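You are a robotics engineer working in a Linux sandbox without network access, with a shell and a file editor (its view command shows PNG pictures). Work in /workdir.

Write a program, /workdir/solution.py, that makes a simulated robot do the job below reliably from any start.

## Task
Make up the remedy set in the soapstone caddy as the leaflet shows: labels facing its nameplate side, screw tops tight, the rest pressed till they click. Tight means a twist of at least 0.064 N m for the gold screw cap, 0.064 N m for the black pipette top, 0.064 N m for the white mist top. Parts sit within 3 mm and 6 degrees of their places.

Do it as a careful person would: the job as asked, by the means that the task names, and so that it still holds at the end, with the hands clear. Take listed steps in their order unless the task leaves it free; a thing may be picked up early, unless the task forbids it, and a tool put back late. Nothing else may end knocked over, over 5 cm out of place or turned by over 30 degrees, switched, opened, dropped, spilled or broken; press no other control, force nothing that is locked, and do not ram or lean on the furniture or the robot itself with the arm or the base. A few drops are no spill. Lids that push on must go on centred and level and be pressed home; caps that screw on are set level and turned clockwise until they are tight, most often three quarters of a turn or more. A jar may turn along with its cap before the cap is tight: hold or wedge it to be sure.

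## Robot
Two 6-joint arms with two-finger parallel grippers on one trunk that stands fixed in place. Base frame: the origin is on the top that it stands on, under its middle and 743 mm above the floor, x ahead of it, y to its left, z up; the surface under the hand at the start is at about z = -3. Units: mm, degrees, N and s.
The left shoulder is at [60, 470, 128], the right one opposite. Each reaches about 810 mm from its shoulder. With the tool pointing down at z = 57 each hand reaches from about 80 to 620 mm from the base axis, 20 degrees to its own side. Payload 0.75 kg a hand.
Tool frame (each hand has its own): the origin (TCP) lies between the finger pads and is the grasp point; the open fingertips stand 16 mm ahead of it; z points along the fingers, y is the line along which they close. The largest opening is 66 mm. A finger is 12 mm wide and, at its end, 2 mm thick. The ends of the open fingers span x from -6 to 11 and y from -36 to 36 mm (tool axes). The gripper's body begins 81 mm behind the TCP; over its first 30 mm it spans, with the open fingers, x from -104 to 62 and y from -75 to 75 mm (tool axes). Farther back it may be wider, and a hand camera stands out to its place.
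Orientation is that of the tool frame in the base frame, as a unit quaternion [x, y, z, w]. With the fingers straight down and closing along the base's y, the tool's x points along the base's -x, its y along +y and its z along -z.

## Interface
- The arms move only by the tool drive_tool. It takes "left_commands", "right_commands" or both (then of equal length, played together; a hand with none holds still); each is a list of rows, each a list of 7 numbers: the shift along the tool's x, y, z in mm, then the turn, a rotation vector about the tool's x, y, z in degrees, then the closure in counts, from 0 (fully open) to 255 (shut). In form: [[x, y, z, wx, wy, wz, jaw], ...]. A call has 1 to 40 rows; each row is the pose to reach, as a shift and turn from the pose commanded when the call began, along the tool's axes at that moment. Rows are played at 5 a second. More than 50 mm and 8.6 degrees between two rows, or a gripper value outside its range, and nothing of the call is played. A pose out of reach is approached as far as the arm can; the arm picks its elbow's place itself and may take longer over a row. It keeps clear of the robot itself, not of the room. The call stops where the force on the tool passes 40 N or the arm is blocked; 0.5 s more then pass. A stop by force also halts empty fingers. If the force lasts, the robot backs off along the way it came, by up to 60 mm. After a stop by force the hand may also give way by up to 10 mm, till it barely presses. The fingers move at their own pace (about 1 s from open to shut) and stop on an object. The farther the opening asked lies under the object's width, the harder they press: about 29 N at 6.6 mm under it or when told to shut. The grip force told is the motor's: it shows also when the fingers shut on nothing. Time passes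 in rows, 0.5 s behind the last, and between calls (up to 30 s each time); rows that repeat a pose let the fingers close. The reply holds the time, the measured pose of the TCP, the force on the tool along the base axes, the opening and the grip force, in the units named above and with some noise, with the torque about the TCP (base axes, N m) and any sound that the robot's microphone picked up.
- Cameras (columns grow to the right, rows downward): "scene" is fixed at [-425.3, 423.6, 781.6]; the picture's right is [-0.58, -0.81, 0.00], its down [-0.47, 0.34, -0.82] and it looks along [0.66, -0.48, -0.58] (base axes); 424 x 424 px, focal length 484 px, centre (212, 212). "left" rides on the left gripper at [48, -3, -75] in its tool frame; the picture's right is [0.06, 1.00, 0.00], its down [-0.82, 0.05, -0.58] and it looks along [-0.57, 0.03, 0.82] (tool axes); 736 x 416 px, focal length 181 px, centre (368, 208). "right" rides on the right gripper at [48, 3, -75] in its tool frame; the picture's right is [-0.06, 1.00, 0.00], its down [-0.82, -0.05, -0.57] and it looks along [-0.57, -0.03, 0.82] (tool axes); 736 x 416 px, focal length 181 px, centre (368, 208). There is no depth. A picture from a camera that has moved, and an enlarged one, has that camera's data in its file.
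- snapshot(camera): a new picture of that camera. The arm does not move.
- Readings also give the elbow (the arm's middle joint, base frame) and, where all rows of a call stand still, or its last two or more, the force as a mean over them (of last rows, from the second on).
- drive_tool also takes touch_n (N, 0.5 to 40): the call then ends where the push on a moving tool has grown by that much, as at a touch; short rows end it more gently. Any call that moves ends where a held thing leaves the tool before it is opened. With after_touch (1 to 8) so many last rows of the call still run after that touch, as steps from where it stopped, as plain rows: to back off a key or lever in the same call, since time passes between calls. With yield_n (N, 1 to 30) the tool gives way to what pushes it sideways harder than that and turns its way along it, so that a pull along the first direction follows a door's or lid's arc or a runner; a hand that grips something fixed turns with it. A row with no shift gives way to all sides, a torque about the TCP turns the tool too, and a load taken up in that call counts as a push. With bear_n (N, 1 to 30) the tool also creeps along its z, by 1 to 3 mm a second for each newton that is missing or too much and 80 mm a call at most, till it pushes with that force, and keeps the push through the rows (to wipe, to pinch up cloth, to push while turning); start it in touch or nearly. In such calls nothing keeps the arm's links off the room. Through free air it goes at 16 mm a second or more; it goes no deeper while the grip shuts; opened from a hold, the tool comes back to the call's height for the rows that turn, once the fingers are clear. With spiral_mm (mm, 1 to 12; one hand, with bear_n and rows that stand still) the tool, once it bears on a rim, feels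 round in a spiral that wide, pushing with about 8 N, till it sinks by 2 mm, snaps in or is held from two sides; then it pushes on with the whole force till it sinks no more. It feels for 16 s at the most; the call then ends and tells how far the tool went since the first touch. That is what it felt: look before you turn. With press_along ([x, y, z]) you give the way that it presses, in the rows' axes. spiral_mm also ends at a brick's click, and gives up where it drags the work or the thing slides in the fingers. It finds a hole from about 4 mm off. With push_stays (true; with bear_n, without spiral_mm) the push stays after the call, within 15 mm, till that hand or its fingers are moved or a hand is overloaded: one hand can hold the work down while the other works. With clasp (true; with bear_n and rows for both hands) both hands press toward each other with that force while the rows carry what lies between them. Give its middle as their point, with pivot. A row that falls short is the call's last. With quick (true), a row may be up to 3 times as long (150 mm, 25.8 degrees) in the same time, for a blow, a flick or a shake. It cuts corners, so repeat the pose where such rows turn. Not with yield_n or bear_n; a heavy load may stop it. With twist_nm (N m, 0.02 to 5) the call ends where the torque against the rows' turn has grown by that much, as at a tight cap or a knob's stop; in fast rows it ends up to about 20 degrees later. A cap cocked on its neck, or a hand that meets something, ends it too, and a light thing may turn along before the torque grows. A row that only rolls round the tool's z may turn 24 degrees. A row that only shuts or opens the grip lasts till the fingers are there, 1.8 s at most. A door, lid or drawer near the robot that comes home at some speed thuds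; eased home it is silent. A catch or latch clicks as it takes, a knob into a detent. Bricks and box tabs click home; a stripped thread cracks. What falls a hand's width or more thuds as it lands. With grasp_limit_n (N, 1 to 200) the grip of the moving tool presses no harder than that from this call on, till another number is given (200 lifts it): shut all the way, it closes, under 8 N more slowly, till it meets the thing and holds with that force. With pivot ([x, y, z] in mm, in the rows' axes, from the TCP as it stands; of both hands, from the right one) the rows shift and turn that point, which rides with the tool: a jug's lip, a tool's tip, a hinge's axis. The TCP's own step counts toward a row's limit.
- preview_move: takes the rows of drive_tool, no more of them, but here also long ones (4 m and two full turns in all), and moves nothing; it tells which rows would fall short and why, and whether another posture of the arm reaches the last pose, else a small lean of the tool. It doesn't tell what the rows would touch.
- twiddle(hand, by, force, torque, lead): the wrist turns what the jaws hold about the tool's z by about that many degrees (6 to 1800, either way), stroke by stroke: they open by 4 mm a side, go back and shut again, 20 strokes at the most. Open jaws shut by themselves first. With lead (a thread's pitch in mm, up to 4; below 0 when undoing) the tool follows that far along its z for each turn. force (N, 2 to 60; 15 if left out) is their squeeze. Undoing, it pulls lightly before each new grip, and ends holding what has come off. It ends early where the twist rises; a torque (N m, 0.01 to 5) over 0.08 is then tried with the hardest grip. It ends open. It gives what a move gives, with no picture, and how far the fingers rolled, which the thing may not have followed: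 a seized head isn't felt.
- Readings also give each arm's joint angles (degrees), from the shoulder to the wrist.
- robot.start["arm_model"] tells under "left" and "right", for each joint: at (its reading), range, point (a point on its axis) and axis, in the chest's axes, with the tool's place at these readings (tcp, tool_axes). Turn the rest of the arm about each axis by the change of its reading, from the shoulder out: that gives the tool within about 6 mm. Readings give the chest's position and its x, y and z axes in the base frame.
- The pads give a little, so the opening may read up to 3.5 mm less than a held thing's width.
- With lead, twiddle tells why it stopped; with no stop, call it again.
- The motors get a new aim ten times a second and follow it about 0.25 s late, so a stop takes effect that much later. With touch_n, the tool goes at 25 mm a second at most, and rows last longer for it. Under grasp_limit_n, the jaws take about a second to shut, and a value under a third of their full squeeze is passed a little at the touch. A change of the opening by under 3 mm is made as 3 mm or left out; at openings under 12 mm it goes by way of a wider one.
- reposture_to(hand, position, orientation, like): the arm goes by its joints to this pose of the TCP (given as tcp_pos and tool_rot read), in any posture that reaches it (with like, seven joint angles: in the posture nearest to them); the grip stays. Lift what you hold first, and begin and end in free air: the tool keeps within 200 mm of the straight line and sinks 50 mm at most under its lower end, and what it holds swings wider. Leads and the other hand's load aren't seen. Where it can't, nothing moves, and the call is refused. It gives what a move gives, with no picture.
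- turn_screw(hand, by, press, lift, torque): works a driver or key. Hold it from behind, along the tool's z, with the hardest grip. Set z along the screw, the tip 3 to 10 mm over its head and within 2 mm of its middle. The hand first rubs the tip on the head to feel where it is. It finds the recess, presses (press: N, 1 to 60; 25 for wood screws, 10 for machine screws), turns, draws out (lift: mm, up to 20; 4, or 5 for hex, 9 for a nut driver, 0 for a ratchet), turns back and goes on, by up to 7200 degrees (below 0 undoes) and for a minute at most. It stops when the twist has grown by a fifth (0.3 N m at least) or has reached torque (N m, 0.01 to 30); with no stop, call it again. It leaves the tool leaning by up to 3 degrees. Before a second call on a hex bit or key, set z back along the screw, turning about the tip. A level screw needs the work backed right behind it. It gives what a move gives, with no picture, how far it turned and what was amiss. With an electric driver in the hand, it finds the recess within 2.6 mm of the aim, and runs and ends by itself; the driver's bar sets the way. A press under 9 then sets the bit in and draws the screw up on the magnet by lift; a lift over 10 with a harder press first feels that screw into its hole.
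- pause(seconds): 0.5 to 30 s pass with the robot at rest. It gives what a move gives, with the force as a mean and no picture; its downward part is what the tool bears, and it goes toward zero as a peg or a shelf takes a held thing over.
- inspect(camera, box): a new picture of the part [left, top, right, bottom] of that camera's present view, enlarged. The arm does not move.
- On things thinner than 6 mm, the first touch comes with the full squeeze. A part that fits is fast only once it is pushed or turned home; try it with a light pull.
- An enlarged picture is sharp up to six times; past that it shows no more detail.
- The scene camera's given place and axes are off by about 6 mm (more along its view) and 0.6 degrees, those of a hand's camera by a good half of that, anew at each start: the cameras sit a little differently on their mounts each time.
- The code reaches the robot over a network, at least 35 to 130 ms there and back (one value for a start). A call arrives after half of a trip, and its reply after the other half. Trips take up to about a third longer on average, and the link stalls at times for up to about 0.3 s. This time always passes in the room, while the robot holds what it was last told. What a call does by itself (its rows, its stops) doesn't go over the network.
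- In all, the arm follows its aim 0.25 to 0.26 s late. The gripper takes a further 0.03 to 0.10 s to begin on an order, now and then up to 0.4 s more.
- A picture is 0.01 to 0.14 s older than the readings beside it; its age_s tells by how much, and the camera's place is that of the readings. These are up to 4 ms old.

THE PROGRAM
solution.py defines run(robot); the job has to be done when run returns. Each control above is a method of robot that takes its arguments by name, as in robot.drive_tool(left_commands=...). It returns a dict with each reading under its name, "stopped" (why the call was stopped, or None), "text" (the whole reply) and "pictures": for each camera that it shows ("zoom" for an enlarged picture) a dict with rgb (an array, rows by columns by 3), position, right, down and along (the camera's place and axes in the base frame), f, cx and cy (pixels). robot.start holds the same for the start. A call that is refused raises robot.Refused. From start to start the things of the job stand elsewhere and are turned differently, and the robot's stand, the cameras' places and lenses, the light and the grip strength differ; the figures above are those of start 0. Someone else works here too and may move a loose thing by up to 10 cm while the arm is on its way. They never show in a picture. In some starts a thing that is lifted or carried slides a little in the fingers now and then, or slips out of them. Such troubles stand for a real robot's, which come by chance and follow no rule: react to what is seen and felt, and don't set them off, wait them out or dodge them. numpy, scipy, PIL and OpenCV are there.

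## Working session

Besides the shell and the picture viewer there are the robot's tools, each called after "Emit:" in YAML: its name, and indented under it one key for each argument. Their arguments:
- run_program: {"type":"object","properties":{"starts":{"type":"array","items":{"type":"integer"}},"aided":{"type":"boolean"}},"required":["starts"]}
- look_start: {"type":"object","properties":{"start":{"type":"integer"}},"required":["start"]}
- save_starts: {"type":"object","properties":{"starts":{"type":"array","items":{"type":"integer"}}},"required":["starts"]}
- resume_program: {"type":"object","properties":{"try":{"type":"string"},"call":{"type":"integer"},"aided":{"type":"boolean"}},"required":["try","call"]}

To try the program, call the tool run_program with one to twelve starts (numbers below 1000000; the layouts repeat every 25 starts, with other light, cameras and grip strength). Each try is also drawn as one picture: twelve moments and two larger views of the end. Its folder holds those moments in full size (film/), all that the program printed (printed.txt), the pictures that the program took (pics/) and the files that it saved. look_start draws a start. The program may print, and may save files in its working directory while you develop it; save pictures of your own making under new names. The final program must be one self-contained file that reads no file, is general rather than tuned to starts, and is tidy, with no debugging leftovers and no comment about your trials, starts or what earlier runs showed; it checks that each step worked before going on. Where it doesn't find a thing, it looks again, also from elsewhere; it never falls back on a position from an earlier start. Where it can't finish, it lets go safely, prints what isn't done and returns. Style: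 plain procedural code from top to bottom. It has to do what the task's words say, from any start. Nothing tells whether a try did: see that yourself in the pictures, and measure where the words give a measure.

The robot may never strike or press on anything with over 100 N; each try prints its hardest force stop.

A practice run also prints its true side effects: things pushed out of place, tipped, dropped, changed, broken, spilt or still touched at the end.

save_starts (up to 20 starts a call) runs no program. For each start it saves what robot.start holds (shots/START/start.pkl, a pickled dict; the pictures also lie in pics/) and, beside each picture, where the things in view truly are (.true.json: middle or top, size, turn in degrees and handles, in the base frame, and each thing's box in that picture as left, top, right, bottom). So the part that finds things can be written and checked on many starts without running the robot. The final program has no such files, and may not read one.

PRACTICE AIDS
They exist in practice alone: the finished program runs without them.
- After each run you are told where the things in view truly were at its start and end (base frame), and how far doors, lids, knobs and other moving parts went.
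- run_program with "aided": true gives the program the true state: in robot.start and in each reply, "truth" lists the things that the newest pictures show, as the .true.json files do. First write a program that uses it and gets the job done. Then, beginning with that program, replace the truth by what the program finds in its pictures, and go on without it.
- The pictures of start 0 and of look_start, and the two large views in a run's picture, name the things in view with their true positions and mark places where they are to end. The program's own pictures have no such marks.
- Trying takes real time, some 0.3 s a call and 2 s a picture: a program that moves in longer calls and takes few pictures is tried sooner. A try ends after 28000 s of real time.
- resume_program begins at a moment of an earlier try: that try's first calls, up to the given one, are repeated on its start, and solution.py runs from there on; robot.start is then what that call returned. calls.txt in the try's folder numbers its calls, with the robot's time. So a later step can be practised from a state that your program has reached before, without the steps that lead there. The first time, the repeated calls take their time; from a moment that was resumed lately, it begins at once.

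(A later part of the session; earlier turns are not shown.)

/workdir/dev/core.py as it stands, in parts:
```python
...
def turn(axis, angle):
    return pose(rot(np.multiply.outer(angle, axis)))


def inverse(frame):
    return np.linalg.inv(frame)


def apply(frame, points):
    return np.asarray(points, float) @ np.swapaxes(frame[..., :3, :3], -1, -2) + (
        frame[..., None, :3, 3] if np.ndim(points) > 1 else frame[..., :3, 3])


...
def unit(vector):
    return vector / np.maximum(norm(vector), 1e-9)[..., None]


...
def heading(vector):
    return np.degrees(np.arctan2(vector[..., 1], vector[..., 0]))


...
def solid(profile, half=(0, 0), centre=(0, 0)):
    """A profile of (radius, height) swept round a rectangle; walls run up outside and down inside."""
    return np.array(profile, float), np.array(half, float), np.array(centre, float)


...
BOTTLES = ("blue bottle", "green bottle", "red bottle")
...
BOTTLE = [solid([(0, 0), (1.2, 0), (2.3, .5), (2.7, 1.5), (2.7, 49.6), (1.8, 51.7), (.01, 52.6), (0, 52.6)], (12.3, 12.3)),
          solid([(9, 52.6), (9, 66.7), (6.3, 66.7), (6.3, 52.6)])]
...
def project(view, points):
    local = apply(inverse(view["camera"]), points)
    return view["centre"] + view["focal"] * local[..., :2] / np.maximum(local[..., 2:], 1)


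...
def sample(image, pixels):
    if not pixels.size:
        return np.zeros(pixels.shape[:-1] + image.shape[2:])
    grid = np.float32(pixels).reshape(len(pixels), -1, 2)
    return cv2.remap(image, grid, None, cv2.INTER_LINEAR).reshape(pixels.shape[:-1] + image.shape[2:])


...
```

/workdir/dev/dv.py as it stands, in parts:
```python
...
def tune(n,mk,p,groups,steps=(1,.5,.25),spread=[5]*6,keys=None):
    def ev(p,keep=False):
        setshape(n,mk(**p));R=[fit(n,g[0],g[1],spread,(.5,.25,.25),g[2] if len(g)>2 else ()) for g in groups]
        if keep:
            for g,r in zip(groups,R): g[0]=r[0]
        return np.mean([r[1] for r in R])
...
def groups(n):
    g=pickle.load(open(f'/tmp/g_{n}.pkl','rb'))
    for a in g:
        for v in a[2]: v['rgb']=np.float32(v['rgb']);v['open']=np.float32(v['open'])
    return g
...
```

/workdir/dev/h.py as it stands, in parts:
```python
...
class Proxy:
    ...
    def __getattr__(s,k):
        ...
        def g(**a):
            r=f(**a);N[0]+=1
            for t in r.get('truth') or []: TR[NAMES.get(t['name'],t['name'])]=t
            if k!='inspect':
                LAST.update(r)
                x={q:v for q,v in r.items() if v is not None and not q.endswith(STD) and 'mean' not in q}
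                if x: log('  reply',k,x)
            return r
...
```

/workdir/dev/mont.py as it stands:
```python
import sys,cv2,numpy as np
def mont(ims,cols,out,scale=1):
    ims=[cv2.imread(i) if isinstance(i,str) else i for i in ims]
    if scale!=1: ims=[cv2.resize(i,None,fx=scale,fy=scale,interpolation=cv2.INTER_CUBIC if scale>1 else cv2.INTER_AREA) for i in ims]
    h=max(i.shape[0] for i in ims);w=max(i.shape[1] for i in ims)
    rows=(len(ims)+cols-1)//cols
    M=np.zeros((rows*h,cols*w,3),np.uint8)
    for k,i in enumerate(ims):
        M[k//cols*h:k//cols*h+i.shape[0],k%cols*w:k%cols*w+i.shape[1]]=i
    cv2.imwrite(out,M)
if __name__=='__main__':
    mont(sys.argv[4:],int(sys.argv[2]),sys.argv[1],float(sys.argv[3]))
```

Emit:
run_program:
  starts: [101,102]
  aided: true

```text
start 101: the program ran to its end; ended at 658 s after 291 calls; force stops 0; side effects: none; picture: runs/018_start101/film.png
truly, at the start (base frame, mm): soapstone caddy middle [321.0, -105.0, 14.0], turned -92.0 degrees; blue square bottle middle [395.0, 239.0, 38.0], turned -92.0 degrees; green square bottle middle [515.0, 189.0, 30.0], turned -135.0 degrees; red square bottle middle [318.0, 239.0, 38.0], turned 161.0 degrees; open balm tin middle [313.0, 171.0, 17.0], turned -92.0 degrees; roller ball insert middle [340.0, -530.0, 4.0], turned -100.0 degrees; gold screw cap middle [545.0, -493.0, 9.0], turned -54.0 degrees; black pipette top middle [440.0, -217.0, 13.0], turned -158.0 degrees; white mist top middle [398.0, -374.0, 56.0], turned -90.0 degrees; red dust cap middle [361.0, -484.0, 18.0], turned -96.0 degrees; orange tin lid middle [300.0, -410.0, 11.0], turned -136.0 degrees; yellow t-shirt middle [349.0, 451.0, 31.0], its own corners (two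 of the hem, then the upper outer ends) [[288.0, 448.0, -2.0], [345.0, 454.0, -2.0], [383.0, 358.0, -2.0], [305.0, 521.0, -2.0]], the middle of its top edge [432.0, 437.0, -2.0], 19% lying open; purple cloth middle [577.0, 312.0, 15.0], its own corners [[607.0, 352.0, -1.0], [647.0, 230.0, -3.0], [565.0, 336.0, 37.0], [535.0, 412.0, -3.0]], 27% lying open; cap holder middle [356.0, -375.0, 28.0], turned -90.0 degrees; bottle board middle [353.0, 170.0, 1.0], turned -92.0 degrees
truly, at the end (base frame, mm): soapstone caddy middle [321.0, -105.0, 14.0], turned -92.0 degrees; blue square bottle middle [324.0, -9.0, 41.0], turned -92.0 degrees; green square bottle middle [322.0, -69.0, 41.0], turned -91.0 degrees; red square bottle middle [320.0, -129.0, 41.0], turned -92.0 degrees; open balm tin middle [318.0, -198.0, 37.0], turned 14.0 degrees; roller ball insert middle [201.0, -12.0, 4.0], turned 165.0 degrees; gold screw cap middle [545.0, -493.0, 9.0], turned -54.0 degrees; black pipette top middle [440.0, -217.0, 13.0], turned -158.0 degrees; white mist top middle [398.0, -374.0, 56.0], turned -90.0 degrees; red dust cap middle [361.0, -484.0, 18.0], turned -96.0 degrees; orange tin lid middle [300.0, -410.0, 11.0], turned -136.0 degrees; bottle board middle [353.0, 170.0, 1.0], turned -92.0 degrees; cap holder middle [356.0, -375.0, 28.0], turned -90.0 degrees; leaflet middle [617.0, -63.0, 129.0], turned -87.0 degrees

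start 102: the program ran to its end; ended at 475 s after 227 calls; force stops 0; side effects: none; picture: runs/018_start102/film.png
truly, at the start (base frame, mm): soapstone caddy middle [299.0, -76.0, 12.0], turned -71.0 degrees; blue square bottle middle [350.0, 281.0, 36.0], turned -91.0 degrees; green square bottle middle [312.0, 127.0, 36.0], turned -105.0 degrees; red square bottle middle [269.0, 271.0, 36.0], turned 57.0 degrees; open balm tin middle [268.0, 213.0, 15.0], turned -91.0 degrees; roller ball insert middle [164.0, -346.0, 2.0], turned -104.0 degrees; gold screw cap middle [271.0, -262.0, 15.0], turned -161.0 degrees; black pipette top middle [244.0, -511.0, 11.0], turned -129.0 degrees; white mist top middle [313.0, -352.0, 54.0], turned -94.0 degrees; red dust cap middle [497.0, -345.0, 8.0], turned 61.0 degrees; orange tin lid middle [64.0, -172.0, 1.0], turned -31.0 degrees; leaflet middle [529.0, -45.0, 127.0], turned -97.0 degrees; bottle board middle [308.0, 212.0, -1.0], turned -91.0 degrees; cap holder middle [271.0, -349.0, 26.0], turned -94.0 degrees; purple cloth middle [540.0, 321.0, 13.0], its own corners [[572.0, 358.0, -3.0], [604.0, 234.0, -5.0], [530.0, 346.0, 35.0], [505.0, 423.0, -5.0]], 27% lying open; yellow t-shirt middle [322.0, 475.0, 29.0], its own corners (two of the hem, then the upper outer ends) [[261.0, 476.0, -4.0], [319.0, 478.0, -4.0], [350.0, 380.0, -4.0], [283.0, 548.0, -4.0]], the middle of its top edge [404.0, 455.0, -4.0], 19% lying open
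truly, at the end (base frame, mm): soapstone caddy middle [299.0, -76.0, 12.0], turned -71.0 degrees; blue square bottle middle [269.0, 15.0, 39.0], turned -72.0 degrees; green square bottle middle [288.0, -42.0, 39.0], turned -72.0 degrees; red square bottle middle [306.0, -99.0, 39.0], turned -72.0 degrees; open balm tin middle [328.0, -164.0, 35.0], turned 114.0 degrees; roller ball insert middle [164.0, -346.0, 2.0], turned -104.0 degrees; gold screw cap middle [271.0, -262.0, 15.0], turned -161.0 degrees; black pipette top middle [244.0, -511.0, 11.0], turned -129.0 degrees; white mist top middle [313.0, -352.0, 54.0], turned -94.0 degrees; red dust cap middle [497.0, -345.0, 8.0], turned 61.0 degrees; orange tin lid middle [64.0, -172.0, 1.0], turned -31.0 degrees; cap holder middle [271.0, -349.0, 26.0], turned -94.0 degrees; yellow t-shirt middle [322.0, 475.0, 29.0], its own corners (two of the hem, then the upper outer ends) [[261.0, 476.0, -4.0], [319.0, 478.0, -4.0], [350.0, 380.0, -4.0], [283.0, 548.0, -4.0]], the middle of its top edge [404.0, 455.0, -4.0], 19% lying open; bottle board middle [308.0, 212.0, -1.0], turned -91.0 degrees; purple cloth middle [540.0, 321.0, 13.0], its own corners [[572.0, 358.0, -3.0], [604.0, 234.0, -5.0], [530.0, 346.0, 35.0], [505.0, 423.0, -5.0]], 27% lying open
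```

```bash
cd /workdir/runs; cat 018_start101/log.txt | cut -c1-170; tail -8 018_start102/log.txt | cut -c1-200; grep CHECK 018_start102/log.txt
```

```text
3   reply drive_tool {"right joints allow a turn about the tool's z of": [110.0, -240.0]}
5   reply drive_tool {"right joints allow a turn about the tool's z of": [30.0, -310.0]}
7   reply drive_tool {"right joints allow a turn about the tool's z of": [50.0, -290.0]}
9   reply drive_tool {"right joints allow a turn about the tool's z of": [10.0, -210.0]}
11   reply drive_tool {"right joints allow a turn about the tool's z of": [130.0, -210.0]}
13   reply drive_tool {"right joints allow a turn about the tool's z of": [280.0, -60.0]}
15   reply drive_tool {"right joints allow a turn about the tool's z of": [320.0, -20.0]}
17   reply drive_tool {"right joints allow a turn about the tool's z of": [240.0, -100.0]}
19   reply drive_tool {"right joints allow a turn about the tool's z of": [170.0, -170.0]}
21   reply drive_tool {"right joints allow a turn about the tool's z of": [160.0, -180.0]}
22   reply drive_tool {"left joints allow a turn about the tool's z of": [240.0, -100.0]}
24   reply drive_tool {"left joints allow a turn about the tool's z of": [10.0, -340.0]}
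26   reply drive_tool {"left joints allow a turn about the tool's z of": [30.0, -310.0]}
28   reply drive_tool {"left joints allow a turn about the tool's z of": [150.0, -200.0]}
30   reply drive_tool {"left joints allow a turn about the tool's z of": [90.0, -250.0]}
32   reply drive_tool {"left joints allow a turn about the tool's z of": [300.0, -40.0]}
34   reply drive_tool {"left joints allow a turn about the tool's z of": [320.0, -20.0]}
36   reply drive_tool {"left joints allow a turn about the tool's z of": [210.0, -130.0]}
38   reply drive_tool {"left joints allow a turn about the tool's z of": [230.0, -110.0]}
39 cal True
40   reply drive_tool {"left joints allow a turn about the tool's z of": [180.0, -170.0]}
42   reply drive_tool {"left joints allow a turn about the tool's z of": [170.0, -170.0]}
44   reply drive_tool {"left joints allow a turn about the tool's z of": [180.0, -160.0]}
46   reply drive_tool {"left joints allow a turn about the tool's z of": [210.0, -130.0]}
48   reply drive_tool {"left joints allow a turn about the tool's z of": [220.0, -120.0]}
50   reply drive_tool {"left joints allow a turn about the tool's z of": [210.0, -130.0]}
52   reply drive_tool {"left joints allow a turn about the tool's z of": [250.0, -100.0]}
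54   reply drive_tool {"left joints allow a turn about the tool's z of": [230.0, -110.0]}
56   reply drive_tool {"left joints allow a turn about the tool's z of": [180.0, -160.0]}
57   reply drive_tool {"right joints allow a turn about the tool's z of": [160.0, -180.0]}
59   reply drive_tool {"right joints allow a turn about the tool's z of": [170.0, -170.0]}
61   reply drive_tool {"right joints allow a turn about the tool's z of": [160.0, -180.0]}
63   reply drive_tool {"right joints allow a turn about the tool's z of": [130.0, -210.0]}
65   reply drive_tool {"right joints allow a turn about the tool's z of": [120.0, -220.0]}
67   reply drive_tool {"right joints allow a turn about the tool's z of": [130.0, -220.0]}
69   reply drive_tool {"right joints allow a turn about the tool's z of": [90.0, -250.0]}
71   reply drive_tool {"right joints allow a turn about the tool's z of": [110.0, -240.0]}
72   find blue bottle [395.1 236.8   3.4] t1.1
72   find green bottle [514.9 186.1  -5.1] t0.3
72   find red bottle [319.2 237.9   3. ] t0.5
72   find dust cap [ 355.3 -486.4    3.4] t1.9
72   find lid [ 294.2 -411.4    4.2] t0.8
72   find tin [313.7 170.    2.3] t1.0
72   find gold cap [ 530.  -484.1    4.6] t85.6
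72   find pipette [ 436.1 -221.    10.8] t106.3
72   find mist top [ 392.6 -377.    57.2] t0.6
72   find roller [ 321.3 -529.4    4.1] t91.7
72 CHECKPOINT survey
73   reply drive_tool {"right joints allow a turn about the tool's z of": [160.0, -180.0]}
74   reply drive_tool {"left joints allow a turn about the tool's z of": [190.0, -150.0]}
76   reply drive_tool {"left joints allow a turn about the tool's z of": [10.0, -330.0]}
77   refine ['blue bottle'] 0.55 [396.2 236.6  35.2] t0.9 true ([395.0, 239.0, 38.0], -92.0, 0)
77 plan blue bottle left direct [322. -11.   3.] leans 1.0 0.0
78   reply drive_tool {"left joints allow a turn about the tool's z of": [200.0, -140.0]}
79   fit grasp 0.59 [-0.1 -0.1 -0.  -0.3  0.1  0.2]
80   reply drive_tool {"left joints allow a turn about the tool's z of": [200.0, -140.0]}
81   reply drive_tool {"left joints allow a turn about the tool's z of": [200.0, -140.0]}
81   settle [-0.27  0.27  0.72] [ 0.2 -0.2 -0.3]
82   reply drive_tool {"left joints allow a turn about the tool's z of": [200.0, -140.0]}
82   jaw 0 28.9 30.3 [398.6 236.7  50.2] t179.1
83   reply drive_tool {"left joints allow a turn about the tool's z of": [200.0, -140.0]}
84   reply drive_tool {"left joints allow a turn about the tool's z of": [230.0, -120.0]}
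85   fit sight_caddy 0.63 [-0.7  0.1 -0.1 -0.   0.1  0. ]
86   reply drive_tool {"left joints allow a turn about the tool's z of": [230.0, -110.0]}
87   fit measure_hold 0.50 [-1.3 -0.8  5.3  0.9  2.1 -0.5]
88   reply drive_tool {"left joints allow a turn about the tool's z of": [230.0, -110.0]}
89   reply drive_tool {"left joints allow a turn about the tool's z of": [230.0, -110.0]}
90   reply drive_tool {"left joints allow a turn about the tool's z of": [230.0, -110.0]}
91   reply drive_tool {"left joints allow a turn about the tool's z of": [230.0, -110.0]}
92   reply drive_tool {"left joints allow a turn about the tool's z of": [230.0, -110.0]}
93   reply drive_tool {"left joints allow a turn about the tool's z of": [230.0, -110.0]}
94   reply drive_tool {"left joints allow a turn about the tool's z of": [230.0, -110.0]}
95   reply drive_tool {"left joints allow a turn about the tool's z of": [230.0, -110.0]}
95   settle [-0.28 -0.1   0.09] [-0.   0.1 -0.2]
96   reply drive_tool {"left joints allow a turn about the tool's z of": [230.0, -110.0]}
96   lower [ 0.7  1.1 -1.8  0.4 -0.1  0.2] [0.4, 0.1, 4.3]
97   reply drive_tool {"left joints allow a turn about the tool's z of": [230.0, -110.0]}
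97   lower [ 1.8 -0.   1.5 -0.3 -0.3  0.2] [4.1, -6.1, 5.7]
98   reply drive_tool {"left joints allow a turn about the tool's z of": [230.0, -110.0]}
98   jaw 43 42.9 0.0 [321.7 -10.   55.7] t177.5
99   reply drive_tool {"left joints allow a turn about the tool's z of": [230.0, -110.0]}
100   reply drive_tool {"left joints allow a turn about the tool's z of": [180.0, -160.0]}
101   reply drive_tool {"right joints allow a turn about the tool's z of": [80.0, -260.0]}
103   reply drive_tool {"right joints allow a turn about the tool's z of": [30.0, -310.0]}
104   refine ['blue bottle'] 0.43 [322.5 -11.3  38.4] t2.5 true ([324.0, -9.0, 41.0], -92.0, 0)
105   reply drive_tool {"right joints allow a turn about the tool's z of": [30.0, -310.0]}
107   reply drive_tool {"right joints allow a turn about the tool's z of": [70.0, -280.0]}
108   refine ['blue bottle'] 0.42 [321.8 -10.5  38.5] t1.7 true ([324.0, -9.0, 41.0], -92.0, 0)
108 RESULT blue bottle [-0.2  0.4  2.6  1.7  0.9 90.1]
108 CHECKPOINT blue bottle
109   reply drive_tool {"right joints allow a turn about the tool's z of": [160.0, -180.0]}
110   reply drive_tool {"left joints allow a turn about the tool's z of": [20.0, -320.0]}
112   reply drive_tool {"left joints allow a turn about the tool's z of": [110.0, -230.0]}
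113   refine ['green bottle'] 0.66 [515.1 186.2  25.7] t0.7 true ([515.0, 189.0, 30.0], -135.0, 0)
113 plan green bottle left stage [155.  45.  -5.] leans 1.0 0.0
114   reply drive_tool {"left joints allow a turn about the tool's z of": [340.0, -10.0]}
115   fit grasp 0.66 [ 0.   0.6 -0.1  0.4  0.   0.3]
116   reply drive_tool {"left joints allow a turn about the tool's z of": [340.0, -10.0]}
117   reply drive_tool {"left joints allow a turn about the tool's z of": [340.0, -10.0]}
118   reply drive_tool {"left joints allow a turn about the tool's z of": [340.0, -10.0]}
118   settle [ 0.55 -0.04 -0.65] [-0.1 -0.2  0. ]
119   reply drive_tool {"left joints allow a turn about the tool's z of": [340.0, -10.0]}
119   jaw 0 28.9 31.1 [514.2 188.   39.7] t179.6
120   reply drive_tool {"left joints allow a turn about the tool's z of": [340.0, -10.0]}
121   reply drive_tool {"left joints allow a turn about the tool's z of": [290.0, -50.0]}
122   reply drive_tool {"left joints allow a turn about the tool's z of": [290.0, -50.0]}
122   lower [ 0.  -0.5  2.9  0.2 -0.1  0.1] [0.5, -2.0, 11.7]
123   reply drive_tool {"left joints allow a turn about the tool's z of": [290.0, -50.0]}
123   jaw 43 42.9 0.1 [156.8  45.9  42.8] t179.9
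124   reply drive_tool {"left joints allow a turn about the tool's z of": [290.0, -50.0]}
125   reply drive_tool {"left joints allow a turn about the tool's z of": [140.0, -30.0]}
127   reply drive_tool {"left joints allow a turn about the tool's z of": [340.0, 0.0]}
128   refine ['green bottle'] 0.67 [155.1  44.2  28.9] t0.7 true ([156.0, 44.0, 30.0], 136.0, 0)
128 plan green bottle right direct [319. -71.   3.] leans 1.0 0.0
129   reply drive_tool {"left joints allow a turn about the tool's z of": [180.0, -160.0]}
130   reply drive_tool {"right joints allow a turn about the tool's z of": [50.0, -300.0]}
131   fit grasp 0.66 [ 0.1  0.2 -0.6 -0.4 -0.6 -0.1]
132   reply drive_tool {"right joints allow a turn about the tool's z of": [50.0, -300.0]}
133   reply drive_tool {"right joints allow a turn about the tool's z of": [50.0, -300.0]}
134   reply drive_tool {"right joints allow a turn about the tool's z of": [50.0, -300.0]}
135   reply drive_tool {"right joints allow a turn about the tool's z of": [50.0, -300.0]}
135   settle [0.27 0.28 0.28] [ 0.1  0.2 -0. ]
136   reply drive_tool {"right joints allow a turn about the tool's z of": [50.0, -300.0]}
136   jaw 0 28.9 31.0 [157.1  43.   43.3] t179.6
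137   reply drive_tool {"right joints allow a turn about the tool's z of": [50.0, -300.0]}
138   reply drive_tool {"right joints allow a turn about the tool's z of": [200.0, -140.0]}
139   fit sight_caddy 0.56 [ 0.6  0.5 -0.  -0.  -0.  -0. ]
140   reply drive_tool {"right joints allow a turn about the tool's z of": [200.0, -140.0]}
141   fit measure_hold 0.63 [-0.5  0.   0.7 -0.2 -0.   0.4]
142   reply drive_tool {"right joints allow a turn about the tool's z of": [200.0, -140.0]}
143   reply drive_tool {"right joints allow a turn about the tool's z of": [200.0, -140.0]}
143   settle [ 0.34 -0.13  0.33] [-0.2 -0.1  0.1]
144   reply drive_tool {"right joints allow a turn about the tool's z of": [200.0, -140.0]}
144   lower [ 0.1  0.5  0.7  0.  -0.1  0. ] [1.9, 4.1, 4.1]
145   reply drive_tool {"right joints allow a turn about the tool's z of": [200.0, -140.0]}
145   lower [ 0.2  0.1  4.5  0.1 -0.  -0.1] [4.2, 8.5, 15.6]
146   reply drive_tool {"right joints allow a turn about the tool's z of": [200.0, -140.0]}
146   jaw 43 42.9 0.1 [319.3 -68.3  53. ] t179.7
147   reply drive_tool {"right joints allow a turn about the tool's z of": [200.0, -140.0]}
148   reply drive_tool {"right joints allow a turn about the tool's z of": [220.0, -130.0]}
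150   reply drive_tool {"right joints allow a turn about the tool's z of": [230.0, -110.0]}
151   refine ['green bottle'] 0.68 [319.  -70.6  38.9] t0.2 true ([322.0, -69.0, 41.0], -91.0, 0)
152   reply drive_tool {"right joints allow a turn about the tool's z of": [300.0, -40.0]}
154   reply drive_tool {"right joints allow a turn about the tool's z of": [270.0, -80.0]}
155   refine ['green bottle'] 0.64 [319.1 -70.7  39.1] t0.4 true ([322.0, -69.0, 41.0], -91.0, 0)
155 RESULT green bottle [-0.4 -0.5  3.2  0.1  0.4  0.2]
155 CHECKPOINT green bottle
156   reply drive_tool {"right joints allow a turn about the tool's z of": [160.0, -180.0]}
157   reply drive_tool {"right joints allow a turn about the tool's z of": [160.0, -180.0]}
158   reply drive_tool {"left joints allow a turn about the tool's z of": [200.0, -140.0]}
160   reply drive_tool {"left joints allow a turn about the tool's z of": [60.0, -280.0]}
161   refine ['red bottle'] 0.55 [319.1 237.6  35.5] t0.5 true ([318.0, 239.0, 38.0], 161.0, 0)
161 plan red bottle left stage [155.  45.  -5.] leans 0.0 0.0
162   reply drive_tool {"left joints allow a turn about the tool's z of": [100.0, -240.0]}
163   fit grasp 0.47 [-0.1  0.   0.3 -0.1  0.1  0.5]
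164   reply drive_tool {"left joints allow a turn about the tool's z of": [100.0, -240.0]}
165   reply drive_tool {"left joints allow a turn about the tool's z of": [100.0, -240.0]}
165   settle [-0.09  0.44 -0.21] [ 0.2 -0.1 -0.3]
166   reply drive_tool {"left joints allow a turn about the tool's z of": [100.0, -240.0]}
166   jaw 0 28.9 31.1 [317.9 236.   50.2] t179.5
167   reply drive_tool {"left joints allow a turn about the tool's z of": [100.0, -240.0]}
168   reply drive_tool {"left joints allow a turn about the tool's z of": [290.0, -50.0]}
169   reply drive_tool {"left joints allow a turn about the tool's z of": [290.0, -50.0]}
169   lower [ 0.1  0.6  2.6  0.1 -0.  -0. ] [2.3, -5.1, 16.1]
170   reply drive_tool {"left joints allow a turn about the tool's z of": [290.0, -50.0]}
170   jaw 43 42.9 0.0 [156.7  48.5  41.8] t179.8
171   reply drive_tool {"left joints allow a turn about the tool's z of": [290.0, -50.0]}
172   reply drive_tool {"left joints allow a turn about the tool's z of": [140.0, -30.0]}
174   reply drive_tool {"left joints allow a turn about the tool's z of": [340.0, 0.0]}
175   refine ['red bottle'] 0.52 [155.4  45.4  28.9] t0.3 true ([157.0, 46.0, 30.0], -44.0, 0)
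175 plan red bottle right direct [ 317. -130.    3.] leans 0.0 0.0
176   reply drive_tool {"left joints allow a turn about the tool's z of": [180.0, -160.0]}
177   reply drive_tool {"right joints allow a turn about the tool's z of": [230.0, -120.0]}
178   fit grasp 0.48 [-1.1  0.5 -0.2  0.1  0.2  0. ]
179   reply drive_tool {"right joints allow a turn about the tool's z of": [230.0, -120.0]}
180   reply drive_tool {"right joints allow a turn about the tool's z of": [230.0, -120.0]}
181   reply drive_tool {"right joints allow a turn about the tool's z of": [230.0, -120.0]}
182   reply drive_tool {"right joints allow a turn about the tool's z of": [230.0, -120.0]}
182   settle [ 0.69 -0.3   0.74] [-0.  -0.2  0. ]
183   reply drive_tool {"right joints allow a turn about the tool's z of": [230.0, -120.0]}
183   jaw 0 29.2 30.8 [153.1  47.3  44.2] t179.6
184   reply drive_tool {"right joints allow a turn about the tool's z of": [230.0, -120.0]}
185   reply drive_tool {"right joints allow a turn about the tool's z of": [200.0, -140.0]}
186   fit sight_caddy 0.53 [ 0.  -0.3 -0.1  0.  -0.   0. ]
187   reply drive_tool {"right joints allow a turn about the tool's z of": [200.0, -140.0]}
188   fit measure_hold 0.39 [ 0.4 -0.6 -2.7  0.6 -1.4 -0.2]
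189   reply drive_tool {"right joints allow a turn about the tool's z of": [200.0, -140.0]}
190   reply drive_tool {"right joints allow a turn about the tool's z of": [200.0, -140.0]}
190   settle [-0.21 -0.21 -0.36] [-0.   0.   0.1]
191   reply drive_tool {"right joints allow a turn about the tool's z of": [200.0, -140.0]}
191   lower [-0.2  0.2 -0.6 -0.   0.   0.1] [1.3, 3.9, 5.9]
192   reply drive_tool {"right joints allow a turn about the tool's z of": [200.0, -140.0]}
192   lower [ 0.  -0.5  8.4  0.2 -0.2  0.2] [0.2, 1.5, 23.1]
193   reply drive_tool {"right joints allow a turn about the tool's z of": [200.0, -140.0]}
193   jaw 43 43.3 0.1 [ 316.6 -128.8   49.4] t177.9
194   reply drive_tool {"right joints allow a turn about the tool's z of": [200.0, -140.0]}
195   reply drive_tool {"right joints allow a turn about the tool's z of": [220.0, -120.0]}
197   reply drive_tool {"right joints allow a turn about the tool's z of": [220.0, -120.0]}
198   refine ['red bottle'] 0.48 [ 316.4 -130.5   38.6] t0.3 true ([320.0, -129.0, 41.0], -92.0, 0)
199   reply drive_tool {"right joints allow a turn about the tool's z of": [310.0, -40.0]}
201   reply drive_tool {"right joints allow a turn about the tool's z of": [190.0, -150.0]}
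202   refine ['red bottle'] 0.49 [ 316.4 -130.4   39.1] t0.3 true ([320.0, -129.0, 41.0], -92.0, 0)
202 RESULT red bottle [-0.6 -0.1  3.3 -0.2  0.2 -0.4]
202 CHECKPOINT red bottle
203   reply drive_tool {"right joints allow a turn about the tool's z of": [160.0, -180.0]}
204   reply drive_tool {"left joints allow a turn about the tool's z of": [200.0, -140.0]}
206   reply drive_tool {"left joints allow a turn about the tool's z of": [80.0, -260.0]}
207   refine ['tin'] 0.75 [313.2 169.7  14.5] t0.3 true ([313.0, 171.0, 17.0], -92.0, 0)
207 plan tin left stage [155.  45.  -5.] leans 0.0 0.0
208   reply drive_tool {"left joints allow a turn about the tool's z of": [260.0, -80.0]}
209   fit grasp 0.70 [-0.3 -0.3  0.4 -0.2  0.2  0.1]
210   reply drive_tool {"left joints allow a turn about the tool's z of": [260.0, -80.0]}
211   reply drive_tool {"left joints allow a turn about the tool's z of": [260.0, -80.0]}
211   settle [0.05 0.17 0.06] [ 0.3 -0.1 -0. ]
212   reply drive_tool {"left joints allow a turn about the tool's z of": [260.0, -80.0]}
212   jaw 0 48.8 30.4 [315.  171.4  29.9] t179.5
213   reply drive_tool {"left joints allow a turn about the tool's z of": [260.0, -80.0]}
214   reply drive_tool {"left joints allow a turn about the tool's z of": [290.0, -50.0]}
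215   reply drive_tool {"left joints allow a turn about the tool's z of": [290.0, -50.0]}
215   lower [-0.  -0.3  3.2  0.   0.1  0.1] [2.0, -4.0, 15.2]
216   reply drive_tool {"left joints allow a turn about the tool's z of": [290.0, -50.0]}
216   jaw 62.6 62.9 0.0 [156.5  47.8  21.1] t179.4
217   reply drive_tool {"left joints allow a turn about the tool's z of": [290.0, -50.0]}
218   reply drive_tool {"left joints allow a turn about the tool's z of": [100.0, -70.0]}
220   reply drive_tool {"left joints allow a turn about the tool's z of": [300.0, -40.0]}
221   refine ['tin'] 0.66 [155.5  44.7   7.6] t0.1 true ([157.0, 45.0, 9.0], -90.0, 0)
221 plan tin right direct [ 314. -198.   22.] leans 0.0 0.0
222   reply drive_tool {"left joints allow a turn about the tool's z of": [180.0, -160.0]}
223   reply drive_tool {"right joints allow a turn about the tool's z of": [310.0, -30.0]}
224   fit grasp 0.57 [-0.7  0.2 -0.7  0.1 -0.4  0. ]
225   reply drive_tool {"right joints allow a turn about the tool's z of": [310.0, -30.0]}
226   reply drive_tool {"right joints allow a turn about the tool's z of": [310.0, -30.0]}
226   settle [ 0.07 -0.26 -0.35] [-0.1 -0.  -0.2]
227   reply drive_tool {"right joints allow a turn about the tool's z of": [310.0, -30.0]}
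227   jaw 0 48.8 30.9 [153.1  42.8  21.4] t179.7
228   reply drive_tool {"right joints allow a turn about the tool's z of": [310.0, -30.0]}
229   reply drive_tool {"right joints allow a turn about the tool's z of": [90.0, -250.0]}
230   reply drive_tool {"right joints allow a turn about the tool's z of": [90.0, -250.0]}
231   fit sight_caddy 0.58 [ 0.1 -0.7  0.   0.1  0.1  0.1]
232   reply drive_tool {"right joints allow a turn about the tool's z of": [90.0, -250.0]}
233   fit measure_hold 0.69 [ 0.3 -0.1  0.2 -0.1  0.3  0.1]
234   reply drive_tool {"right joints allow a turn about the tool's z of": [90.0, -250.0]}
235   reply drive_tool {"right joints allow a turn about the tool's z of": [90.0, -250.0]}
235   settle [ 0.03 -0.1  -0.15] [0.1 0.  0.2]
236   reply drive_tool {"right joints allow a turn about the tool's z of": [90.0, -250.0]}
236   lower [-0.  -0.  -0.2  0.1 -0.   0.2] [1.9, 1.9, 5.3]
237   reply drive_tool {"right joints allow a turn about the tool's z of": [90.0, -250.0]}
237   lower [ 0.1 -0.1  2.4  0.2 -0.   0.2] [2.3, 2.7, 13.4]
238   reply drive_tool {"right joints allow a turn about the tool's z of": [90.0, -250.0]}
238   jaw 62.6 62.9 0.0 [ 317.1 -200.9   48.8] t179.6
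239   reply drive_tool {"right joints allow a turn about the tool's z of": [90.0, -250.0]}
240   reply drive_tool {"right joints allow a turn about the tool's z of": [120.0, -220.0]}
242   reply drive_tool {"right joints allow a turn about the tool's z of": [100.0, -240.0]}
243   refine ['tin'] 0.67 [ 314.6 -199.2   34.6] t0.1 true ([318.0, -198.0, 37.0], 14.0, 0)
243 RESULT tin [  0.1  -0.1   0.2   0.1  -0.1 177.1]
243 CHECKPOINT tin
244   reply drive_tool {"right joints allow a turn about the tool's z of": [320.0, -30.0]}
246   reply drive_tool {"right joints allow a turn about the tool's z of": [170.0, -170.0]}
247   refine ['roller'] 0.59 [ 332.9 -532.3    3.3] t89.1 true ([340.0, -530.0, 4.0], -100.0, 90)
247 plan roller right stage [200.  30.   2.] leans 1.0 1.0
248   reply drive_tool {"right joints allow a turn about the tool's z of": [170.0, -170.0]}
249   fit grasp 0.63 [ 0.  -0.3 -0.   0.   0.  -0.4]
250   reply drive_tool {"right joints allow a turn about the tool's z of": [170.0, -170.0]}
251   reply drive_tool {"right joints allow a turn about the tool's z of": [170.0, -170.0]}
252   reply drive_tool {"right joints allow a turn about the tool's z of": [170.0, -170.0]}
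253   reply drive_tool {"right joints allow a turn about the tool's z of": [170.0, -170.0]}
254   reply drive_tool {"right joints allow a turn about the tool's z of": [170.0, -170.0]}
254   settle [-0.58 -0.48  0.37] [-0.   0.3 -0. ]
255   reply drive_tool {"right joints allow a turn about the tool's z of": [170.0, -170.0]}
255   jaw 0 13.3 31.2 [ 335.8 -534.1   16.3] t179.4
256   reply drive_tool {"right joints allow a turn about the tool's z of": [170.0, -170.0]}
257   reply drive_tool {"right joints allow a turn about the tool's z of": [200.0, -140.0]}
258   reply drive_tool {"right joints allow a turn about the tool's z of": [200.0, -140.0]}
258   lower [ 1.3 -0.7  2.1  0.  -0.3  0. ] [1.2, 8.7, 9.5]
259   reply drive_tool {"right joints allow a turn about the tool's z of": [200.0, -140.0]}
259   jaw 28.2 28.5 0.0 [196.9  43.   14.8] t179.2
260   reply drive_tool {"right joints allow a turn about the tool's z of": [200.0, -140.0]}
261   reply drive_tool {"right joints allow a turn about the tool's z of": [160.0, -180.0]}
262   reply drive_tool {"left joints allow a turn about the tool's z of": [340.0, 0.0]}
264   reply drive_tool {"left joints allow a turn about the tool's z of": [320.0, -20.0]}
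265   refine ['roller'] 0.62 [198.6  39.3   2.4] t89.2 true ([200.0, 40.0, 4.0], 18.0, 90)
265 plan roller left stage [140.  30.   2.] leans 1.0 1.0
266   reply drive_tool {"left joints allow a turn about the tool's z of": [170.0, -170.0]}
267   fit grasp 0.58 [-0.   0.4  0.1  0.1  0.   0.2]
268   reply drive_tool {"left joints allow a turn about the tool's z of": [170.0, -170.0]}
269   reply drive_tool {"left joints allow a turn about the tool's z of": [170.0, -170.0]}
270   reply drive_tool {"left joints allow a turn about the tool's z of": [170.0, -170.0]}
270   settle [-0.02 -0.67 -0.59] [-0.1 -0.1 -0.5]
271   reply drive_tool {"left joints allow a turn about the tool's z of": [170.0, -170.0]}
271   jaw 0 13.3 30.8 [199.1  37.6  14.4] t179.2
272   reply drive_tool {"left joints allow a turn about the tool's z of": [170.0, -170.0]}
273   reply drive_tool {"left joints allow a turn about the tool's z of": [170.0, -170.0]}
274   reply drive_tool {"left joints allow a turn about the tool's z of": [170.0, -170.0]}
274   lower [-0.  -0.5  2.3  0.  -0.  -0.5] [1.0, -6.9, 14.8]
275   reply drive_tool {"left joints allow a turn about the tool's z of": [170.0, -170.0]}
275   jaw 28.2 28.5 0.2 [138.8  38.6  14. ] t179.3
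276   reply drive_tool {"left joints allow a turn about the tool's z of": [170.0, -170.0]}
277   reply drive_tool {"left joints allow a turn about the tool's z of": [280.0, -60.0]}
279   reply drive_tool {"left joints allow a turn about the tool's z of": [290.0, -60.0]}
280   refine ['roller'] 0.61 [138.   40.4   3.1] t89.0 true ([140.0, 41.0, 4.0], 10.0, 90)
280 plan roller left stage [200.   0.   2.] leans 1.0 1.0
281   reply drive_tool {"left joints allow a turn about the tool's z of": [170.0, -170.0]}
282   fit grasp 0.59 [0.2 0.1 0.1 0.1 0.  0.3]
283   reply drive_tool {"left joints allow a turn about the tool's z of": [170.0, -170.0]}
284   reply drive_tool {"left joints allow a turn about the tool's z of": [170.0, -170.0]}
285   reply drive_tool {"left joints allow a turn about the tool's z of": [170.0, -170.0]}
285   settle [ 0.75  0.27 -0.13] [ 0.2 -0.2  0.3]
286   reply drive_tool {"left joints allow a turn about the tool's z of": [170.0, -170.0]}
286   jaw 0 13.7 30.6 [139.1  39.2  15.5] t178.6
287   reply drive_tool {"left joints allow a turn about the tool's z of": [170.0, -170.0]}
288   reply drive_tool {"left joints allow a turn about the tool's z of": [320.0, -20.0]}
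289   reply drive_tool {"left joints allow a turn about the tool's z of": [320.0, -20.0]}
289   lower [-0.1 -0.8  2.4 -0.2  0.1  0. ] [1.8, -2.2, 7.8]
290   reply drive_tool {"left joints allow a turn about the tool's z of": [320.0, -30.0]}
290   jaw 28.2 28.5 0.0 [197.  -10.1  14.1] t178.6
291   reply drive_tool {"left joints allow a turn about the tool's z of": [320.0, -20.0]}
222   reply drive_tool {"right joints allow a turn about the tool's z of": [270.0, -70.0]}
223   refine ['tin'] 0.74 [ 324.9 -164.7   33.8] t0.2 true ([328.0, -164.0, 35.0], 114.0, 0)
223 RESULT tin [ -0.2  -0.9  -0.2   0.1   0.2 -37.7]
223 CHECKPOINT tin
224   reply drive_tool {"right joints allow a turn about the tool's z of": [250.0, -90.0]}
226   reply drive_tool {"right joints allow a turn about the tool's z of": [240.0, -100.0]}
227   refine ['roller'] 0.60 [ 161.5 -346.5    1.3] t88.8 true ([164.0, -346.0, 2.0], -104.0, 90)
227 ERR no grip on the roller leads anywhere
72 CHECKPOINT survey
116 CHECKPOINT blue bottle
148 CHECKPOINT green bottle
181 CHECKPOINT red bottle
223 CHECKPOINT tin
```

```bash
cd /workdir/dev; sed -i "s/and 'mean' not in q}/and 'mean' not in q and 'allow a turn' not in q}/" h.py; cd ../runs; python3 ../dev/mont.py ../v/a.png 4 1 018_start10[12]/o/*measure_hold.jpg 018_start101/o/*sight_caddy.jpg; grep -h measure_hold 018_start102/log.txt
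```

```text
89   fit measure_hold 0.47 [-2.  -0.1  5.9  0.3  3.2  0. ]
130   fit measure_hold 0.62 [-0.1 -0.  -0.3  0.   0.1 -0. ]
164   fit measure_hold 0.47 [-0.3  0.1 -1.6 -0.1 -1.4 -0.6]
213   fit measure_hold 0.74 [-0.   0.1 -0.5 -0.1  0.3  0.1]
```

View /workdir/v/a.png

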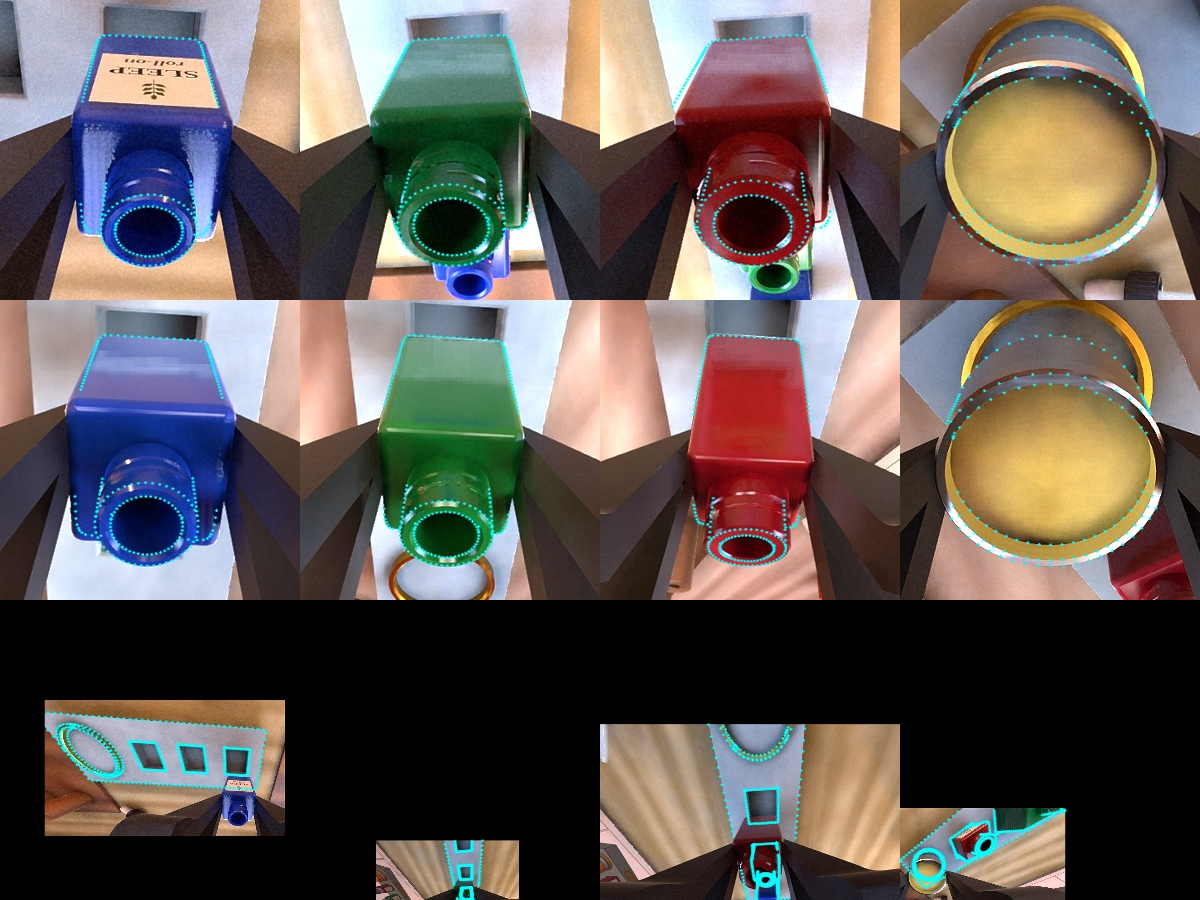

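```bash
cd /workdir/dev; cat > l3.py <<'E'
from dv import *
ims=[]
def rect(v,T,y,x0,x1,z0,z1,k):
    g=np.array([[(x,y,z) for x in np.arange(x0,x1,1/k)] for z in np.arange(z1,z0,-1/k)])
    im=np.uint8(np.clip(sample(v['rgb'],project(v,apply(T,g)))*1.6,0,255))[:,:,::-1].copy()
    for z in range(int(z0)+1,int(z1)):
        cv2.line(im,(0,int((z1-z)*k)),(12 if z%5==0 else 5,int((z1-z)*k)),(255,255,0),1)
        if z%5==0: cv2.putText(im,str(z),(14,int((z1-z)*k)+4),0,.35,(255,255,0))
    for x in range(int(x0)+1,int(x1)): cv2.line(im,(int((x-x0)*k),0),(int((x-x0)*k),14 if x%5==0 else 6),(255,255,0),1)
    return im
for s,T,vs,sc in groups('red bottle'):
    if s in (103,109):
        v=min(vs,key=lambda v:abs(unit(v['camera'][:3,3]-apply(T,60*Z))@T[:3,2]));c=apply(inverse(T),v['camera'][:3,3]);print(s,c)
        ims.append(rect(v,T@turn(Z,heading(c)+90),0,-17,17,40,74,12))
        if s==109: ims.append(rect(v,T@turn(Z,round((heading(c)+90)/90)*90),-15,-25,25,-2,56,7))
for p in ('018_start102/pics/130','018_start102/pics/089','018_start101/pics/188'):
    import glob,os
    a,b=p.rsplit('/',1);f=sorted(glob.glob(f'/workdir/runs/{a}/*zoom.png'),key=lambda f:abs(int(os.path.basename(f)[:3])-int(b)-1))[0]
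    ims.append(np.uint8(np.clip(cv2.imread(f)[:408,164:572]*1.5,0,255)))
mont(ims,3,'/workdir/v/a.png')
E
python3 l3.py
```

```text
103 [-266.8    80.34   36.69]
109 [-256.9   -10.05   29.85]
```

View /workdir/v/a.png

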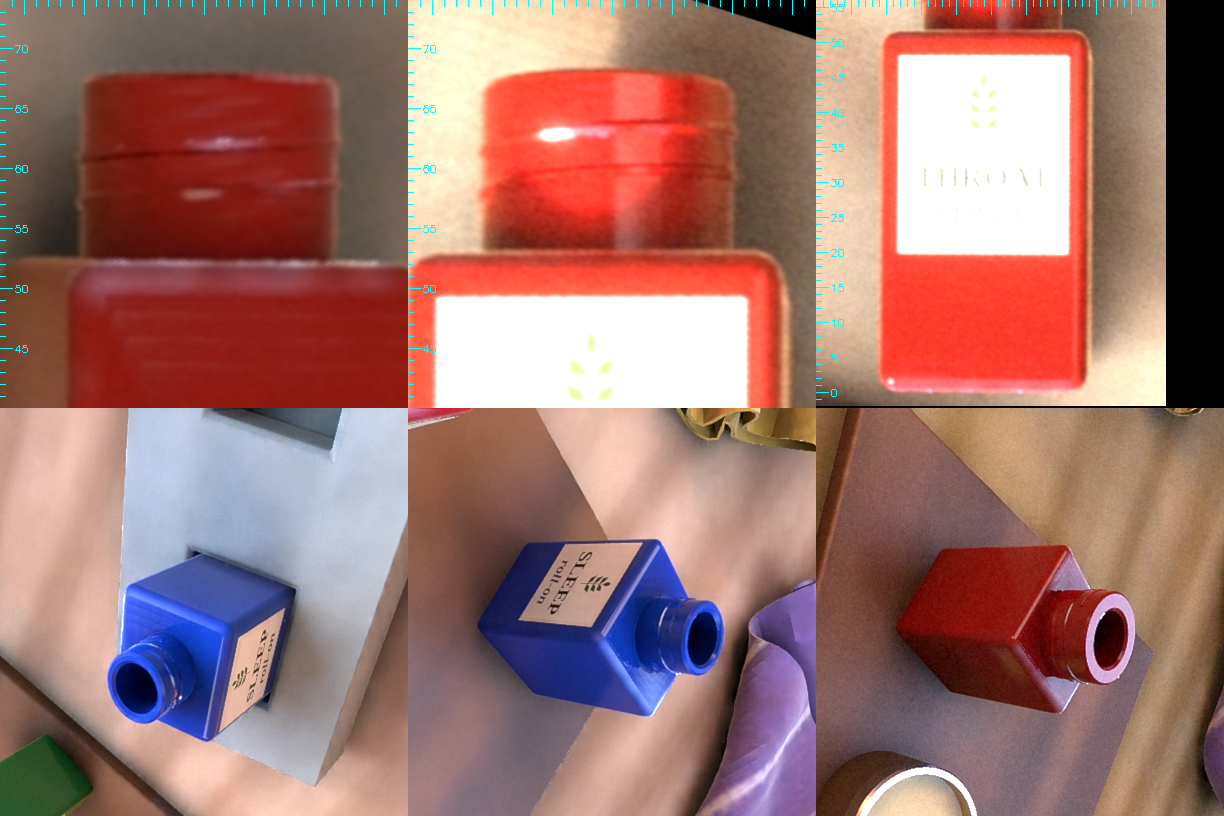

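```bash
cd /workdir/dev; sed -i 's/g\[2\] if len(g)>2 else ())/g[2] if len(g)>2 else None)/' dv.py; cat > l4.py <<'E'
from dv import *
def mk(r,b,h,c): return [BOTTLE[0],solid([(r,52.6),(r,h-c),(r-c,h),(b,h),(b,52.6)])]
for n,r in zip(BOTTLES,(8,9,10.5)):
    G=[[g[1],g[2]] for g in groups(n)]
    tune(n,mk,dict(r=r,b=6.,h=66.8,c=.5),G,(.5,.2),keys='rbh')
E
python3 l4.py
```

```text
blue bottle 0.5 0.419 {'r': 8, 'b': 5.5, 'h': 66.8, 'c': 0.5}
blue bottle 0.2 0.427 {'r': 8, 'b': 5.5, 'h': 66.8, 'c': 0.5}
green bottle 0.5 0.391 {'r': 9, 'b': 6.5, 'h': 66.8, 'c': 0.5}
green bottle 0.2 0.396 {'r': 9, 'b': 6.3, 'h': 67.0, 'c': 0.5}
red bottle 0.5 0.41 {'r': 10.5, 'b': 6.5, 'h': 66.8, 'c': 0.5}
red bottle 0.2 0.413 {'r': 10.5, 'b': 6.7, 'h': 67.0, 'c': 0.5}
```

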